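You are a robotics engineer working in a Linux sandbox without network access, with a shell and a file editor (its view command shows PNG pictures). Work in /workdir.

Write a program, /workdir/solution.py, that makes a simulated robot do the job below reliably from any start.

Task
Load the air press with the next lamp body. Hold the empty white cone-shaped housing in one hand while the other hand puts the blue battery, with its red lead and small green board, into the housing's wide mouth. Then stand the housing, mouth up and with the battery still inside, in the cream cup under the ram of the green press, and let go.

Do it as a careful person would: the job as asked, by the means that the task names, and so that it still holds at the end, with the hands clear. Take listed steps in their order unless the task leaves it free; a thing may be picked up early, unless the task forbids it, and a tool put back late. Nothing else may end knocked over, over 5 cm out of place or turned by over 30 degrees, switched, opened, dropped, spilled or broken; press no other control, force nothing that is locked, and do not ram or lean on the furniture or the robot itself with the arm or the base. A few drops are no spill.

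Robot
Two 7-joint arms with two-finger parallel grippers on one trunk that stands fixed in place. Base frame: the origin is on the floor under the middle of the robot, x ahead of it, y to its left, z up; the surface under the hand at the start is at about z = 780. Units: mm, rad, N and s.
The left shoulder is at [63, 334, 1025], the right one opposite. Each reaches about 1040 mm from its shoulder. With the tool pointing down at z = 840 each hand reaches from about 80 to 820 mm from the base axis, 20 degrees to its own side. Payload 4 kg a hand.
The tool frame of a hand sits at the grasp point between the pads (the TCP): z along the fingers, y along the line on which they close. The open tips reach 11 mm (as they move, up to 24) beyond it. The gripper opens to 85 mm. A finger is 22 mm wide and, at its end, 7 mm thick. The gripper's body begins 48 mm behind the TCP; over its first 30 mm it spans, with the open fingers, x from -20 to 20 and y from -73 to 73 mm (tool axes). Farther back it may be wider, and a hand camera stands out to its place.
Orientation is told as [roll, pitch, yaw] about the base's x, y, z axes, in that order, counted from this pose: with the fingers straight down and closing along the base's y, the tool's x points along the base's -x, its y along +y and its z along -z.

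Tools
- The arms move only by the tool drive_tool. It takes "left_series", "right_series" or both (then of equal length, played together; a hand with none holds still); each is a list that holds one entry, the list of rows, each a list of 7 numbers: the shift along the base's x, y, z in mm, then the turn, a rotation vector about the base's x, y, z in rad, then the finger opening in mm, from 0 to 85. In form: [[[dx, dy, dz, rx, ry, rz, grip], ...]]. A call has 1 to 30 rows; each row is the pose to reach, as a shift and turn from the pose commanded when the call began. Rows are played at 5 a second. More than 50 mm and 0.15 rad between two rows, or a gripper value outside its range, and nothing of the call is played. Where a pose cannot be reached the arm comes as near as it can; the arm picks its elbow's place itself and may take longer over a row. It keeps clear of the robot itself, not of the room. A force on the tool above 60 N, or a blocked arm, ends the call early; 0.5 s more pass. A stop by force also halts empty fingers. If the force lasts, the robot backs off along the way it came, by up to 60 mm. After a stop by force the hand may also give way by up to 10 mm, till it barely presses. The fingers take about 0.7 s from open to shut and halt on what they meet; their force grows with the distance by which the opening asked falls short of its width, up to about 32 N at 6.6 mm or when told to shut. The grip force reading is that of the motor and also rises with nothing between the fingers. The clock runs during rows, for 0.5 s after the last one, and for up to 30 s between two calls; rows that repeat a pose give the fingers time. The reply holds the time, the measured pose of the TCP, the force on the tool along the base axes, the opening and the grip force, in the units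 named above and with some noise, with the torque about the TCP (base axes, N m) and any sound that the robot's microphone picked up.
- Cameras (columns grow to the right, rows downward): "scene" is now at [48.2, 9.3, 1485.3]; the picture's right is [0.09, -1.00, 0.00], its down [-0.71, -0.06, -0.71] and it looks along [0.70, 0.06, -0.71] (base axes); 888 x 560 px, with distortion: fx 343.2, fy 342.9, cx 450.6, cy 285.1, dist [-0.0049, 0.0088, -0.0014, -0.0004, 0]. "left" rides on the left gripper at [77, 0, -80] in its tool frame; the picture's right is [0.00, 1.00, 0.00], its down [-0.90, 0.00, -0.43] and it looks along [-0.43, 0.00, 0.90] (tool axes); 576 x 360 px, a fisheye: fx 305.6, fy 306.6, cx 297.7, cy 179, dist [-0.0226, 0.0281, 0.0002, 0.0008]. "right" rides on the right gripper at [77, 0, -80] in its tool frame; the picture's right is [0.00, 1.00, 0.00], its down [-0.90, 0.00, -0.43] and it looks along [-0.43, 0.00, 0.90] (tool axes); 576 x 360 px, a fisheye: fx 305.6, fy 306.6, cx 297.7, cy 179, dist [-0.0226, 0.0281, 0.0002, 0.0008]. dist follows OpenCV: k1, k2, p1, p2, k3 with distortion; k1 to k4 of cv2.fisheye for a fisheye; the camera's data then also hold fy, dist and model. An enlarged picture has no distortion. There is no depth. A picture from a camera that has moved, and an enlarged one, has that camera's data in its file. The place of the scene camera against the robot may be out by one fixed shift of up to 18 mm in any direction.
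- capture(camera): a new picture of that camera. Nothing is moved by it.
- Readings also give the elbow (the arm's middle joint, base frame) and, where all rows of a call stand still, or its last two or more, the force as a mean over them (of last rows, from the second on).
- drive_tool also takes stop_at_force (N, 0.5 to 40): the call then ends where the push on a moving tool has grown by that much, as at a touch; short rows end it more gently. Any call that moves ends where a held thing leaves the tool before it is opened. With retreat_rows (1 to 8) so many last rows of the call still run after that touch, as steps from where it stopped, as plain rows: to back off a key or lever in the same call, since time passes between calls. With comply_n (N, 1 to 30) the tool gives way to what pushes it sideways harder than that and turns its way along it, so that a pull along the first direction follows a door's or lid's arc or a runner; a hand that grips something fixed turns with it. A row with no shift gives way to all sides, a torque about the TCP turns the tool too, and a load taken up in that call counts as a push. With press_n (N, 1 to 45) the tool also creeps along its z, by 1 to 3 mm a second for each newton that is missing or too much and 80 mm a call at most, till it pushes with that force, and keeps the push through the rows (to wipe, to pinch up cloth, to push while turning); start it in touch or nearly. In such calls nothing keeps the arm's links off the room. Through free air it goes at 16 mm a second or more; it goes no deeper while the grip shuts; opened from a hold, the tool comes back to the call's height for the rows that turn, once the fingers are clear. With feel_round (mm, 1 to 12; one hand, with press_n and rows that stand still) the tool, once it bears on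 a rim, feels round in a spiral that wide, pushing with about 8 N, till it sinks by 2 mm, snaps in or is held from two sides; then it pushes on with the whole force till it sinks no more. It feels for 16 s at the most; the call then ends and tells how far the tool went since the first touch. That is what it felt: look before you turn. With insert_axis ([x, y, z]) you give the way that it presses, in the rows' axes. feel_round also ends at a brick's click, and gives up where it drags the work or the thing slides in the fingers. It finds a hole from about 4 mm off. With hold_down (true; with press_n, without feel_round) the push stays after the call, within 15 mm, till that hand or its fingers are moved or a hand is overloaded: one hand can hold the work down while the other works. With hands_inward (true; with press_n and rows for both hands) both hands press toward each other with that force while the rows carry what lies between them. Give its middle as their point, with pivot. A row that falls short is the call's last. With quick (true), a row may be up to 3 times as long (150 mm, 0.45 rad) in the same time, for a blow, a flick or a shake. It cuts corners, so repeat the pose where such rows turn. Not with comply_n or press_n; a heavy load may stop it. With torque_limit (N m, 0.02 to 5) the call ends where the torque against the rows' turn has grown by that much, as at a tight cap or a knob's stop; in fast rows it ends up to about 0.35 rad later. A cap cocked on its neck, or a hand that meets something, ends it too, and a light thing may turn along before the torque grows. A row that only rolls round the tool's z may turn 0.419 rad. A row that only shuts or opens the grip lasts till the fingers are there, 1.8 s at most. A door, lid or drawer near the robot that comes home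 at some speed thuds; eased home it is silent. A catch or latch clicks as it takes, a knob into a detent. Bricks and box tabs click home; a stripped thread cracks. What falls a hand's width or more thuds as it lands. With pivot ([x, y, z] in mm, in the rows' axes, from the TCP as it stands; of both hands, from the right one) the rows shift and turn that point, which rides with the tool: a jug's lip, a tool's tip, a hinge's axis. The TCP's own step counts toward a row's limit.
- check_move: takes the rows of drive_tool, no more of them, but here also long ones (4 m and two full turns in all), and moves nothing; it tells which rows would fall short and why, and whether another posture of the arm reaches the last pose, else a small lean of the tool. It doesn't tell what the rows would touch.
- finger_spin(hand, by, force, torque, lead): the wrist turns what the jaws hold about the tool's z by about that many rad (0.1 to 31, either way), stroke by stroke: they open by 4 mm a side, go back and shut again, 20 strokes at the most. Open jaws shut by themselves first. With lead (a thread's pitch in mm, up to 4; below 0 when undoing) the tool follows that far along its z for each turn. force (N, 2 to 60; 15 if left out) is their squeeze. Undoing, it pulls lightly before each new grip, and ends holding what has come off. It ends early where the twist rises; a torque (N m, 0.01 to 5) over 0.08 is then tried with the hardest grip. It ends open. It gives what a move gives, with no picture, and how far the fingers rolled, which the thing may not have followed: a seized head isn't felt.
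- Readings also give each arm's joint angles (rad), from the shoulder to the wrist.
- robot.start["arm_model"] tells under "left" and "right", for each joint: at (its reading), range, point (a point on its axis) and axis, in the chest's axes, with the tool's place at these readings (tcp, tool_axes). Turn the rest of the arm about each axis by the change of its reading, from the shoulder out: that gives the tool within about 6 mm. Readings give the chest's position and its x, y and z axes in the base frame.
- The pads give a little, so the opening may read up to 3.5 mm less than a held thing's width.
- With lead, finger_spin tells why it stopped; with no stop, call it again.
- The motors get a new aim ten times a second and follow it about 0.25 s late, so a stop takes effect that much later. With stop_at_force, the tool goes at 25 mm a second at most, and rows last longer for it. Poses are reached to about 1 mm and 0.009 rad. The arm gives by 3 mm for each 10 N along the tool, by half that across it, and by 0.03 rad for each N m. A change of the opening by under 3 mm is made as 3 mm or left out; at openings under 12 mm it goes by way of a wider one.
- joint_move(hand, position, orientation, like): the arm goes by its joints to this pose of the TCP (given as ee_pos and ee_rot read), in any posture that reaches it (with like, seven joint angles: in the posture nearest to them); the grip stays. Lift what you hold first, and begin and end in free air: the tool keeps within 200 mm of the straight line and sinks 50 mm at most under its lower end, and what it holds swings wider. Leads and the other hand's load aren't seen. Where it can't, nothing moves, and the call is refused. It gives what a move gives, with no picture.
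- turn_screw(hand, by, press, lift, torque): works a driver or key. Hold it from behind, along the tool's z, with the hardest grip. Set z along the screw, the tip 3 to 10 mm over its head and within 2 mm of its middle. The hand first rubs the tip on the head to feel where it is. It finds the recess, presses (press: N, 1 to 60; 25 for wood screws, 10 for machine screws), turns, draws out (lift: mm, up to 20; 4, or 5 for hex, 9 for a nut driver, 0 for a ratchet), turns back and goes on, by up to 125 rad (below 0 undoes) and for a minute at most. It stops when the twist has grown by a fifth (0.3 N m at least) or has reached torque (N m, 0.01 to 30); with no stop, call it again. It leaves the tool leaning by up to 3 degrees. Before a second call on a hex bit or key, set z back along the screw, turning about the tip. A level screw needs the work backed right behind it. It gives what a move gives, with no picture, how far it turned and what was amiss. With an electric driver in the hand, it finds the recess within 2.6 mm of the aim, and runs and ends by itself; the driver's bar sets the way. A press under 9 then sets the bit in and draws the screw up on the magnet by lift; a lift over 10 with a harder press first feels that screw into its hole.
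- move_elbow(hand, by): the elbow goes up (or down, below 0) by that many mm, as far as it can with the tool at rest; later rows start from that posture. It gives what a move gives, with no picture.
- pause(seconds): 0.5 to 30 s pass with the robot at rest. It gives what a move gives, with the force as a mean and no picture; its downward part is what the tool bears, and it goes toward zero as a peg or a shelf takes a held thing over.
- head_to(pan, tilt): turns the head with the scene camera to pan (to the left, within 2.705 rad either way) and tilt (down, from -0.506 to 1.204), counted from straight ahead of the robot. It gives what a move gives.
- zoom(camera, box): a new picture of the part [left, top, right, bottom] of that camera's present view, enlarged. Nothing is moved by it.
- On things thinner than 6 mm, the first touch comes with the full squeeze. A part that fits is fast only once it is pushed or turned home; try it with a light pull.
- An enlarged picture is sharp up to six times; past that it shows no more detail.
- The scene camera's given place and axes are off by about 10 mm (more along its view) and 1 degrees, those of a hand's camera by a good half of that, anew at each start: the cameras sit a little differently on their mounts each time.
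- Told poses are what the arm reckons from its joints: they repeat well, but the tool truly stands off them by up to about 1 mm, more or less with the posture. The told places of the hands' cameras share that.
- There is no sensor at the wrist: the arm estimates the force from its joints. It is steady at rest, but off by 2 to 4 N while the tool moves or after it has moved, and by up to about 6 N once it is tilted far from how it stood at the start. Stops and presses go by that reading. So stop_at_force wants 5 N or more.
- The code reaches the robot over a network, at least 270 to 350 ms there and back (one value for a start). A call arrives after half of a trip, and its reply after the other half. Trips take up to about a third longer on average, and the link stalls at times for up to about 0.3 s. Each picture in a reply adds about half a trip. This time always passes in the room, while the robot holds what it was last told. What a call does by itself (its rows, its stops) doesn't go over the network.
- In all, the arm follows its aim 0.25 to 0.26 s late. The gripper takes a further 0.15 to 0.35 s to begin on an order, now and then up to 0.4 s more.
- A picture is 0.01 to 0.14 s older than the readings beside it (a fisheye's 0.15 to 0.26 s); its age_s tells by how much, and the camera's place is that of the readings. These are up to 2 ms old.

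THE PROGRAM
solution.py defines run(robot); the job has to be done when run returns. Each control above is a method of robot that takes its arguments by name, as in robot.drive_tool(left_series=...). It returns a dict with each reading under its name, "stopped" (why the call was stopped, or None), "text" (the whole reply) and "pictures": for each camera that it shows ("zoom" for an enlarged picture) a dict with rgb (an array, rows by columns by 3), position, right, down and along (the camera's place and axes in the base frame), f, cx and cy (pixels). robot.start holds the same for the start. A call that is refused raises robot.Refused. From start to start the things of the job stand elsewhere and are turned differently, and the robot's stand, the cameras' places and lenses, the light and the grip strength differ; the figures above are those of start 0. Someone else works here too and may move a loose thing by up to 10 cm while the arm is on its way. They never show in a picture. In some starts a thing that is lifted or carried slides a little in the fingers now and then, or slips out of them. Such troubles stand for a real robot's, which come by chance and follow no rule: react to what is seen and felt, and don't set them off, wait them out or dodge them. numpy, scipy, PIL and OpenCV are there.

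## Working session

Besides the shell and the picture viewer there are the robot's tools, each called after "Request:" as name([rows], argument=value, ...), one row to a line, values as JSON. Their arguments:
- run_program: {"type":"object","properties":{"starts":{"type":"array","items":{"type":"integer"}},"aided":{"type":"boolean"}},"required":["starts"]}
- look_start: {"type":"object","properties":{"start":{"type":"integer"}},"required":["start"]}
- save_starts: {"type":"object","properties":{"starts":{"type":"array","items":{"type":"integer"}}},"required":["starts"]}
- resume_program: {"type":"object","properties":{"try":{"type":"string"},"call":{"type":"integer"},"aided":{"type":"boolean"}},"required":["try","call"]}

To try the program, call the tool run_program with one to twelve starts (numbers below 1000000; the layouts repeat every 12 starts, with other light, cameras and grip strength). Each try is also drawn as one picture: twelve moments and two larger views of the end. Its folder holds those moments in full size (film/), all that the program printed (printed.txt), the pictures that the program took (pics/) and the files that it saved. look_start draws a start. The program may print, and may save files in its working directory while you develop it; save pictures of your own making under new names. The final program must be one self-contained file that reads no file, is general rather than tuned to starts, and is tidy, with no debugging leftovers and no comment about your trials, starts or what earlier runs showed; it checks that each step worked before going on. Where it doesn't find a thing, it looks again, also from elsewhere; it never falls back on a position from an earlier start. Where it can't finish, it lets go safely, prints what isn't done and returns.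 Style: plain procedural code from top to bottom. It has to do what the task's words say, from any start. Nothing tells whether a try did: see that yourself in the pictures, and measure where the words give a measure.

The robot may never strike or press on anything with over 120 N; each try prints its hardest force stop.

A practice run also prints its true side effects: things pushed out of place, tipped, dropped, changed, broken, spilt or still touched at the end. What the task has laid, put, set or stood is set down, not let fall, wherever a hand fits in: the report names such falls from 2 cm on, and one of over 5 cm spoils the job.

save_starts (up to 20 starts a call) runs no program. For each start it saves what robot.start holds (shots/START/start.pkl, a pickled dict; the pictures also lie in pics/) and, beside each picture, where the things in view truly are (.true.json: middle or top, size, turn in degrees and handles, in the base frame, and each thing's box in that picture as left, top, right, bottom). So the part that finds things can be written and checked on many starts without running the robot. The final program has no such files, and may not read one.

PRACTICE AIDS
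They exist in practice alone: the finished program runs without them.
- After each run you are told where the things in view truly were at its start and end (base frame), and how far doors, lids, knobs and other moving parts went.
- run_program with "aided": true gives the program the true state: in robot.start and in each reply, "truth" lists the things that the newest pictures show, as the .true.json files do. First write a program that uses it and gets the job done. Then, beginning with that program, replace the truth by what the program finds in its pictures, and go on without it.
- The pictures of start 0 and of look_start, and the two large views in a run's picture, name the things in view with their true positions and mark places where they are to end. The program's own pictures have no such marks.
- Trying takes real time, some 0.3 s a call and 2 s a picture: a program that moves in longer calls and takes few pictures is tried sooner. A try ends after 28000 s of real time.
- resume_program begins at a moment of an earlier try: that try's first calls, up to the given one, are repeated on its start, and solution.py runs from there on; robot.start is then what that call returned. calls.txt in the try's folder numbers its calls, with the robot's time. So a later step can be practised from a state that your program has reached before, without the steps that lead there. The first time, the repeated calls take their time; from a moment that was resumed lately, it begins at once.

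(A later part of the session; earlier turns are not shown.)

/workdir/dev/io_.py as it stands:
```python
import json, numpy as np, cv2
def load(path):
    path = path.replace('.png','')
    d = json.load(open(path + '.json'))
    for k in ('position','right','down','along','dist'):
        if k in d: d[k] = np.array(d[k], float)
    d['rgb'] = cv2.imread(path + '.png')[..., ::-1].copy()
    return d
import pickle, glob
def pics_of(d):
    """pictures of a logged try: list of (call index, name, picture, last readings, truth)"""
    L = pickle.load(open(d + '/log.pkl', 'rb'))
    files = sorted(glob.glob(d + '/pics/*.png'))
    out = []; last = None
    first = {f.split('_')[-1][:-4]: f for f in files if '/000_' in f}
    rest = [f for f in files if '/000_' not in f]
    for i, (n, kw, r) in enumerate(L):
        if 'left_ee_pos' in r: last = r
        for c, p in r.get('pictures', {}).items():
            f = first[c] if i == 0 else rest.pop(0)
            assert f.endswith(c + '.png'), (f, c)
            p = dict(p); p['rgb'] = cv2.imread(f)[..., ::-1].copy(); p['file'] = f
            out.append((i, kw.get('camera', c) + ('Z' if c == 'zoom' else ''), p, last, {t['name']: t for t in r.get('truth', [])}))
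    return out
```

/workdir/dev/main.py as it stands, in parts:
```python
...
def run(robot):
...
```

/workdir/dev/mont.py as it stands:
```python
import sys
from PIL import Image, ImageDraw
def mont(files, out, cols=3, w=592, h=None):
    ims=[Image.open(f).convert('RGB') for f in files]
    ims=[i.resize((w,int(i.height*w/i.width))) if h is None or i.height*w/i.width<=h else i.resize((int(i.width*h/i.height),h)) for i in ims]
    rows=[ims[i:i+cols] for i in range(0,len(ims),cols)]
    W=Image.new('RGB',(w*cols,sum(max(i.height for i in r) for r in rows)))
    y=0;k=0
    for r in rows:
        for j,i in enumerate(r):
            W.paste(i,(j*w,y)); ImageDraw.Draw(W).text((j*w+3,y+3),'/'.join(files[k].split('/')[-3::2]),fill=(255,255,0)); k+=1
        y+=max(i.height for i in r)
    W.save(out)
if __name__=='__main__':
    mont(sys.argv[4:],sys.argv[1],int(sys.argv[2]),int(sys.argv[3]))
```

```bash
cd /workdir; tail -n 8 runs/008_start20/log.txt | cut -c1-260; echo; grep -v '  fit#' runs/008_start23/log.txt | sed -n 1,200p | cut -c1-230 | awk 'NR>22' | head -75
```

```text
  #15 37s drive right [715.9, -308.4, 984.7] w85.2 g0.0 F[3.9, 2.6, 0.9] q-0.3 0.7 -0.1 2.1 0.6 -1.1 -0.1   | f[580.0, 0.0, 816.0] t0 b[750.0, 200.0, 812.0] t0
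  #16 40s drive right [419.9, -300.5, 999.1] w85.2 g0.1 F[1.7, 2.0, -1.2] q-0.7 0.3 0.0 2.3 2.0 -1.2 -0.5   | f[580.0, 0.0, 816.0] t0 b[750.0, 200.0, 812.0] t0
  #17 41s drive right [420.6, -300.2, 1000.3] w85.2 g0.0 F[1.8, 2.4, 0.1] q-0.7 0.3 0.0 2.3 2.0 -1.2 -0.6   | f[580.0, 0.0, 816.0] t0 b[750.0, 200.0, 812.0] t0
  #18 42s drive left [449.8, 300.1, 1059.6] w85.2 g0.1 F[-0.1, 1.6, -0.7] q-0.3 0.3 -0.2 1.6 -0.3 1.4 -1.2   | f[580.0, 0.0, 816.0] t0 b[750.0, 200.0, 812.0] t0
      fit#21 ([598.5 -10.9 780.0], [-0.000 0.000 1.000], 0.91)
      fit#21 ([547.7 -9.2 833.8], [0.998 -0.031 -0.051], 0.58)
sight#21 (scene, housing) -> ([598.5 -10.9 780.0], [0.000 0.000 1.000], None)
  #22 49s drive right [455.2, -215.1, 993.7] w85.2 g0.1 F[2.7, 2.8, -0.9] q-0.9 0.4 -0.6 2.5 1.3 -0.9 -0.1  ['right hand out of reach, approached as far as the arm can: row 3 (row 3: joint 4 at its end (1 is at the shoulder); short by 8.0 mm and 0.017 rad)'] |

approach#31 (housing, ([501.7 -148.7 780.0], [0.000 0.000 1.000], None)) -> (True, ([479.7 -150.8 780.0], [0.000 0.000 1.000], None))
  #32 62s drive right [480.0, -150.4, 843.5] w62.0 g24.4 F[0.8, 1.4, -2.2] q-0.5 1.2 -0.2 2.3 1.3 -1.3 0.4   | f[481.0, -149.0, 816.0] t1 b[650.0, 50.0, 812.0] t0
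  #33 64s drive right [479.9, -150.6, 873.1] w62.0 g25.0 F[1.4, 2.3, -2.3] q-0.5 1.1 -0.2 2.3 1.3 -1.3 0.3   | f[481.0, -149.0, 846.0] t1 b[650.0, 50.0, 812.0] t0
  #34 66s drive right [449.6, 0.3, 873.9] w62.0 g24.0 F[-0.4, 2.1, -3.1] q-0.2 1.1 -0.3 2.1 1.4 -1.1 0.1   | f[450.0, 2.0, 846.0] t1 b[650.0, 50.0, 812.0] t0
see_rim#36 ([449.5 -0.2 882.4], [0.003 -0.003 1.000]) -> ([450.0 4.6 808.6], [0.012 -0.026 1.000], False)
sight#39 (scene, battery) -> ([673.7 48.5 780.0], [0.000 0.000 1.000], [-0.129 -0.992 0.000])
  #40 74s drive left [678.8, 92.3, 980.6] w85.0 g0.0 F[-1.6, -0.6, 0.3] q0.2 0.9 -0.1 0.7 -0.2 1.5 -1.7   | f[451.0, 2.0, 846.0] t1 b[650.0, 50.0, 812.0] t0
  #41 75s drive left [680.1, 92.4, 963.0] w85.0 g0.0 F[-0.7, 0.1, 0.6] q0.2 0.9 -0.1 0.7 -0.2 1.4 -1.7   | f[451.0, 2.0, 846.0] t1 b[650.0, 50.0, 812.0] t0
sight#43 (left, battery, [673.7 48.5 780.0]) -> ([650.4 50.4 780.0], [0.000 0.000 1.000], [-0.030 -1.000 0.000])
  #44 78s drive left [650.7, 73.1, 900.9] w85.0 g0.1 F[-0.3, -1.0, 0.2] q0.2 0.9 -0.2 1.1 -0.2 1.1 -1.7   | f[451.0, 2.0, 846.0] t1 b[650.0, 50.0, 812.0] t0
sight#46 (left, battery, [650.4 50.4 780.0]) -> ([650.4 50.3 780.0], [0.000 0.000 1.000], [0.020 -1.000 0.000])
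  #47 83s drive left [650.5, 52.6, 850.4] w48.4 g0.0 F[-1.0, 0.0, 0.3] q0.2 0.9 -0.2 1.1 -0.2 1.0 -1.8   | f[451.0, 2.0, 846.0] t1 b[650.0, 50.0, 812.0] t0
sight#49 (left, battery, [650.4 50.3 780.0]) -> ([650.6 50.0 780.0], [0.000 0.000 1.000], [0.020 -1.000 0.000])
approach#49 (battery, ([673.7 48.5 780.0], [0.000 0.000 1.000], [-0.129 -0.992 0.000])) -> (True, ([650.6 50.0 780.0], [0.000 0.000 1.000], [0.020 -1.000 0.000]))
  #50 86s drive left [650.4, 52.5, 850.5] w18.3 g43.3 F[-0.4, 0.0, 0.9] q0.2 0.9 -0.2 1.1 -0.2 1.0 -1.8   | f[451.0, 2.0, 846.0] t1 b[650.0, 50.0, 813.0] t0
  #51 88s drive left [649.9, 52.6, 880.2] w18.3 g42.9 F[-1.1, -0.9, -2.1] q0.2 0.9 -0.1 1.1 -0.2 1.1 -1.8   | f[451.0, 2.0, 846.0] t1 b[650.0, 50.0, 842.0] t0
  #52 89s drive right [448.6, -2.7, 875.0] w62.0 g24.9 F[1.0, 2.9, -2.8] q-0.2 1.0 -0.3 2.1 1.4 -1.1 0.1   | f[449.0, -1.0, 848.0] t2 b[650.0, 50.0, 842.0] t0
  #53 91s drive left [650.2, 52.8, 979.9] w18.3 g42.5 F[-1.4, -0.8, -2.5] q0.2 0.8 -0.1 0.9 -0.2 1.3 -1.9   | f[449.0, -1.0, 847.0] t2 b[650.0, 50.0, 942.0] t0
  #54 93s drive left [460.3, 91.9, 980.1] w18.3 g42.7 F[-1.2, -1.0, -1.5] q0.1 0.4 -0.2 1.7 -0.3 1.0 -1.7   | f[449.0, -1.0, 847.0] t2 b[460.0, 89.0, 942.0] t0
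  #55 94s drive left [461.7, 91.3, 967.3] w18.3 g42.7 F[-0.2, 0.6, 0.5] q0.1 0.4 -0.2 1.7 -0.3 1.0 -1.6   | f[449.0, -1.0, 848.0] t2 b[461.0, 89.0, 930.0] t0
see_rim#57 ([449.7 -0.1 881.7], [-0.003 0.001 1.000]) -> ([448.7 0.1 809.6], [-0.004 0.002 1.000], False)
  #58 97s drive right [449.5, -2.8, 876.2] w62.0 g24.7 F[2.0, 3.2, -3.9] q-0.2 1.0 -0.3 2.1 1.4 -1.1 0.1   | f[450.0, -1.0, 848.0] t2 b[461.0, 89.0, 930.0] t0
  #59 98s drive left [450.2, 2.3, 967.8] w18.3 g43.0 F[-0.2, -0.1, -0.9] q0.3 0.5 -0.2 1.6 -0.3 1.0 -1.9   | f[450.0, -1.0, 849.0] t2 b[449.0, 0.0, 930.0] t0
check_battery#63 () -> True
  #64 102s drive left [450.6, 1.0, 968.2] w18.3 g43.2 F[-1.1, -0.7, -0.9] q0.4 0.5 -0.2 1.6 -0.2 1.0 -1.9   | f[450.0, -1.0, 848.0] t2 b[451.0, 0.0, 930.0] t2
room_below#64 () -> 78.57
  #65 106s drive left [450.3, 0.3, 891.8] w17.9 g42.4 F[0.4, -0.9, 0.0] q0.4 0.6 -0.2 1.7 -0.2 0.8 -1.9 STOP stopped in row 16 (left hand): the force on the tool changed by as much as was asked; the commanded pose now lies on the 
  #66 108s drive left [450.5, 1.4, 891.8] w22.6 g0.1 F[0.0, -0.2, -0.5] q0.4 0.6 -0.2 1.7 -0.2 0.8 -1.9   | f[450.0, -2.0, 846.0] t2 b[451.0, -6.0, 851.0] t10
  #67 110s drive left [450.5, 1.2, 967.8] w22.6 g0.0 F[-1.8, -0.5, -0.3] q0.4 0.5 -0.2 1.6 -0.2 1.0 -1.9   | f[450.0, -2.0, 846.0] t2 b[451.0, -6.0, 851.0] t10
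  #68 113s drive left [467.9, 151.3, 987.7] w22.6 g0.0 F[-1.7, -0.9, -0.8] q0.1 0.4 -0.2 1.7 -0.3 1.1 -1.6   | f[450.0, -2.0, 846.0] t2 b[451.0, -6.0, 851.0] t10
see_rim#70 ([449.8 -0.2 880.3], [-0.004 0.002 1.000]) -> ([450.2 -0.2 808.3], [-0.003 -0.000 1.000], True)
load_battery#70 () -> True
  #71 116s drive left [449.7, 300.2, 1059.4] w22.6 g0.1 F[-1.3, -0.6, 0.2] q-0.2 0.3 -0.1 1.6 -0.3 1.4 -1.2   | f[450.0, -1.0, 846.0] t2 b[451.0, -6.0, 851.0] t10
  #72 117s drive left [450.6, 299.5, 1060.1] w22.6 g0.0 F[-1.4, -0.1, 0.3] q-0.2 0.3 -0.1 1.6 -0.3 1.4 -1.2   | f[450.0, -2.0, 846.0] t2 b[451.0, -6.0, 851.0] t10
  #73 120s drive right [498.0, -134.2, 985.6] w62.0 g24.6 F[-0.5, 1.8, -3.6] q-0.4 0.8 -0.2 2.0 1.8 -1.3 -0.4   | f[498.0, -133.0, 958.0] t2 b[499.0, -137.0, 963.0] t10
  #74 123s drive right [609.9, -438.5, 985.1] w60.5 g19.1 F[0.3, 1.9, -2.7] q-0.7 0.7 -0.1 2.2 1.1 -1.2 -0.2   | f[609.0, -438.0, 956.0] t5 b[606.0, -443.0, 960.0] t15
  #75 125s drive right [676.5, -413.1, 984.8] w60.5 g19.4 F[0.7, 0.3, -3.1] q-0.6 0.7 -0.1 2.1 1.0 -1.1 -0.2   | f[678.0, -412.0, 956.0] t9 b[674.0, -417.0, 959.0] t19
see_rim#77 ([679.1 -412.0 991.4], [0.003 -0.002 1.000]) -> ([684.8 -409.1 920.3], [-0.166 -0.082 0.983], True)
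  #78 129s drive right [727.5, -394.9, 983.9] w60.5 g19.3 F[1.1, 0.7, -2.0] q-0.5 0.7 -0.1 1.9 1.0 -0.7 -0.5   | f[725.0, -396.0, 955.0] t1 b[722.0, -401.0, 959.0] t11
see_rim#80 ([725.0 -396.2 990.8], [-0.004 0.001 1.000]) -> None
  #81 132s drive right [727.6, -394.7, 995.4] w60.5 g19.8 F[0.9, 0.7, -2.0] q-0.5 0.6 -0.1 1.9 1.1 -0.7 -0.5   | f[725.0, -396.0, 966.0] t1 b[723.0, -402.0, 970.0] t11
see_rim#83 ([725.1 -396.0 1002.3], [-0.004 0.000 1.000]) -> None
  #84 135s drive right [727.3, -395.7, 1005.6] w60.5 g18.8 F[-0.9, 0.4, -2.7] q-0.5 0.6 -0.2 1.9 1.1 -0.7 -0.5   | f[725.0, -397.0, 977.0] t1 b[723.0, -403.0, 980.0] t11
  #85 138s drive right [480.0, -150.1, 979.5] w60.5 g19.0 F[-1.0, 2.2, -3.2] q-0.5 0.7 -0.3 2.4 1.4 -1.2 0.0   | f[480.0, -148.0, 951.0] t17 b[483.0, -155.0, 953.0] t27
  #86 140s drive right [479.8, -149.9, 873.4] w60.5 g18.7 F[0.2, 2.4, -2.0] q-0.5 1.1 -0.2 2.4 1.3 -1.3 0.3   | f[480.0, -149.0, 845.0] t16 b[482.0, -155.0, 847.0] t26
  #87 144s drive right [480.5, -150.5, 845.8] w60.5 g18.7 F[0.1, 2.7, 1.3] q-0.5 1.2 -0.2 2.3 1.3 -1.3 0.4   | f[481.0, -150.0, 818.0] t19 b[483.0, -156.0, 820.0] t29
  #88 146s drive right [480.5, -150.6, 845.9] w85.0 g0.1 F[0.1, 2.4, -2.1] q-0.5 1.2 -0.2 2.3 1.3 -1.3 0.4   | f[468.0, -172.0, 805.0] t68 b[466.0, -178.0, 801.0] t77
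  #89 148s drive right [446.5, -210.5, 856.7] w85.0 g0.1 F[0.7, 3.8, -2.8] q-0.6 1.1 -0.1 2.4 1.6 -1.3 0.3   | f[469.0, -175.0, 802.0] t74 b[466.0, -180.0, 798.0] t83
put_back#89 (housing) -> None
  #90 152s drive right [609.8, -438.7, 985.7] w85.0 g0.0 F[0.4, 0.9, -2.6] q-0.8 0.7 -0.1 2.2 1.1 -1.2 -0.2   | f[469.0, -175.0, 802.0] t74 b[466.0, -180.0, 798.0] t83
stand_in_cup#90 ([725.5 -396.1 905.9]) -> False
  #91 153s drive left [449.7, 300.0, 1060.1] w22.6 g0.0 F[-0.2, -1.3, -0.1] q-0.3 0.3 -0.1 1.6 -0.3 1.4 -1.2   | f[469.0, -175.0, 802.0] t74 b[466.0, -180.0, 798.0] t83
sight#94 (scene, housing) -> ([506.4 -143.6 791.8], [-0.451 -0.842 0.296], None)
  #95 164s joint right [458.9, -232.8, 979.8] w85.0 g0.2 F[2.2, 0.4, -0.7] q1.1 0.8 1.5 1.7 2.5 -1.5 1.5   | f[469.0, -175.0, 802.0] t74 b[466.0, -180.0, 798.0] t83
  #96 165s drive right [457.9, -234.3, 916.9] w85.0 g0.2 F[0.1, 0.6, 0.2] q1.1 0.8 1.4 1.8 2.4 -1.3 1.6   | f[469.0, -175.0, 802.0] t74 b[466.0, -180.0, 798.0] t83
sight#98 (right, housing, [506.4 -143.6 791.8]) -> None
approach#98 (housing, ([506.4 -143.6 791.8], [-0.451 -0.842 0.296], None)) -> (False, None)
sight#103 (scene, housing) -> None
sight#107 (right, housing) -> None
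  #108 179s drive right [457.8, -233.2, 980.1] w85.0 g0.1 F[1.0, 0.9, -0.6] q1.1 0.8 1.5 1.7 2.5 -1.5 1.5   | f[469.0, -175.0, 802.0] t74 b[466.0, -180.0, 798.0] t83
  #109 188s joint right [450.2, -120.1, 1040.0] w85.0 g0.1 F[1.4, 2.0, -1.3] q0.6 0.2 0.8 2.1 1.9 -1.1 -1.1   | f[469.0, -175.0, 802.0] t74 b[466.0, -180.0, 798.0] t83
  #110 189s drive right [450.1, -120.0, 1039.8] w85.0 g0.0 F[0.5, 2.3, -1.6] q0.6 0.2 0.8 2.1 1.9 -1.0 -1.1   | f[469.0, -175.0, 802.0] t74 b[466.0, -180.0, 798.0] t83
sight#113 (scene, housing) -> ([502.0 -136.2 791.8], [-0.451 -0.842 0.296], None)
  #114 202s joint right [453.7, -225.7, 980.0] w85.0 g0.0 F[0.3, 0.4, -0.8] q1.2 0.8 1.5 1.7 2.5 -1.5 1.5   | f[469.0, -175.0, 802.0] t74 b[466.0, -180.0, 798.0] t83
  #115 204s drive right [454.1, -226.6, 916.3] w85.0 g0.1 F[1.0, 0.5, -0.6] q1.1 0.8 1.4 1.8 2.4 -1.3 1.5   | f[469.0, -175.0, 802.0] t74 b[466.0, -180.0, 798.0] t83
sight#118 (right, housing, [502.0 -136.2 791.8]) -> None
approach#118 (housing, ([502.0 -136.2 791.8], [-0.451 -0.842 0.296], None)) -> (False, None)
sight#121 (scene, housing) -> ([506.2 -143.7 791.8], [-0.451 -0.842 0.296], None)
  #122 212s drive right [458.2, -232.7, 916.6] w85.0 g0.1 F[0.9, 1.2, 0.3] q1.1 0.8 1.4 1.8 2.4 -1.3 1.6   | f[469.0, -175.0, 802.0] t74 b[466.0, -180.0, 798.0] t83
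sight#125 (right, housing, [506.2 -143.7 791.8]) -> None
approach#125 (housing, ([506.2 -143.7 791.8], [-0.451 -0.842 0.296], None)) -> (False, None)
sight#130 (scene, housing) -> None
sight#134 (right, housing) -> None
  #135 227s drive right [457.9, -233.5, 980.3] w85.0 g0.1 F[0.5, -0.1, -0.9] q1.1 0.8 1.5 1.7 2.5 -1.5 1.5   | f[469.0, -175.0, 802.0] t74 b[466.0, -180.0, 798.0] t83
  #136 236s joint right [450.2, -119.3, 1039.5] w85.0 g0.0 F[0.8, 1.5, -1.8] q0.6 0.2 0.7 2.1 1.9 -1.1 -1.1   | f[469.0, -175.0, 802.0] t74 b[466.0, -180.0, 798.0] t83
```

View /workdir/runs/008_start23/film.png

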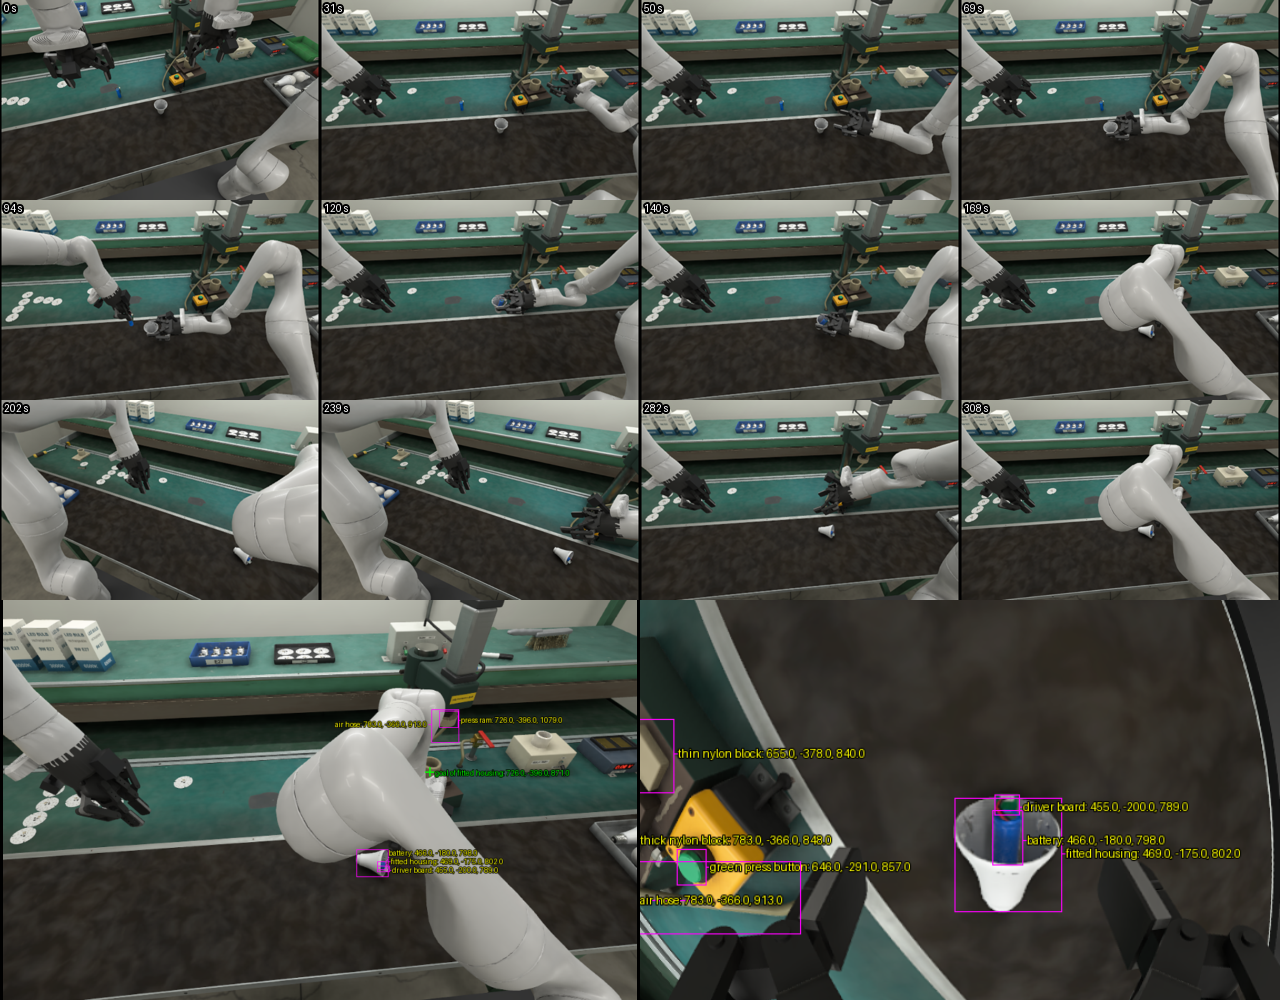

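```bash
cd /workdir; grep -E 'fit#(77|80|83|97|98|10[0-7]|118)\b' runs/008_start23/log.txt | cut -c1-120; python3 - <<'E'
import sys; sys.path.insert(0,'dev')
from io_ import *
P=pics_of('runs/008_start23')
import subprocess
subprocess.run(['python3','dev/mont.py','/tmp/m.png','4','480']+[p['file'] for i,n,p,l,t in P if i in (76,77,79,80,94,97,98,70)])
E
```

```text
      fit#77 ([672.9 -415.0 991.1], [-0.166 -0.082 0.983], 0.89)
      fit#80 ([724.6 -396.6 986.6], [0.083 0.056 0.995], 0.52)
      fit#83 ([724.4 -396.6 998.2], [0.078 0.069 0.995], 0.50)
      fit#97 ([452.5 -237.7 915.0], [0.000 -0.000 1.000], 0.75)
      fit#98 ([569.2 -179.6 780.2], [-0.000 0.000 1.000], 0.12)
      fit#98 ([544.0 -212.4 814.8], [0.501 0.817 0.285], 0.23)
      fit#101 ([728.8 -440.2 764.3], [-0.000 -0.000 1.000], 0.24)
      fit#101 ([697.1 -438.2 797.0], [0.984 -0.122 0.129], 0.50)
      fit#102 ([771.4 656.4 778.3], [0.000 -0.000 1.000], 0.22)
      fit#102 ([798.9 699.8 788.1], [0.042 -0.947 0.320], 0.27)
      fit#103 ([904.1 500.0 799.6], [-0.000 0.000 1.000], 0.17)
      fit#103 ([967.9 479.3 803.5], [-0.771 0.600 0.215], 0.30)
      fit#104 ([452.6 -237.7 915.2], [0.000 -0.000 1.000], 0.75)
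      fit#105 ([829.3 -273.1 772.9], [-0.000 0.000 1.000], 0.37)
      fit#105 ([742.5 -241.3 796.0], [0.921 -0.253 0.295], 0.40)
      fit#106 ([757.7 -267.3 781.0], [-0.000 0.000 1.000], 0.41)
      fit#106 ([746.0 -245.1 798.3], [0.964 -0.186 0.191], 0.46)
      fit#107 ([571.3 -177.8 776.4], [-0.000 0.000 1.000], 0.11)
      fit#107 ([546.4 -211.4 809.0], [0.470 0.807 0.359], 0.22)
      fit#118 ([570.1 -168.9 776.5], [-0.000 0.000 1.000], 0.12)
      fit#118 ([580.1 -143.9 794.4], [0.163 -0.974 0.159], 0.36)
```

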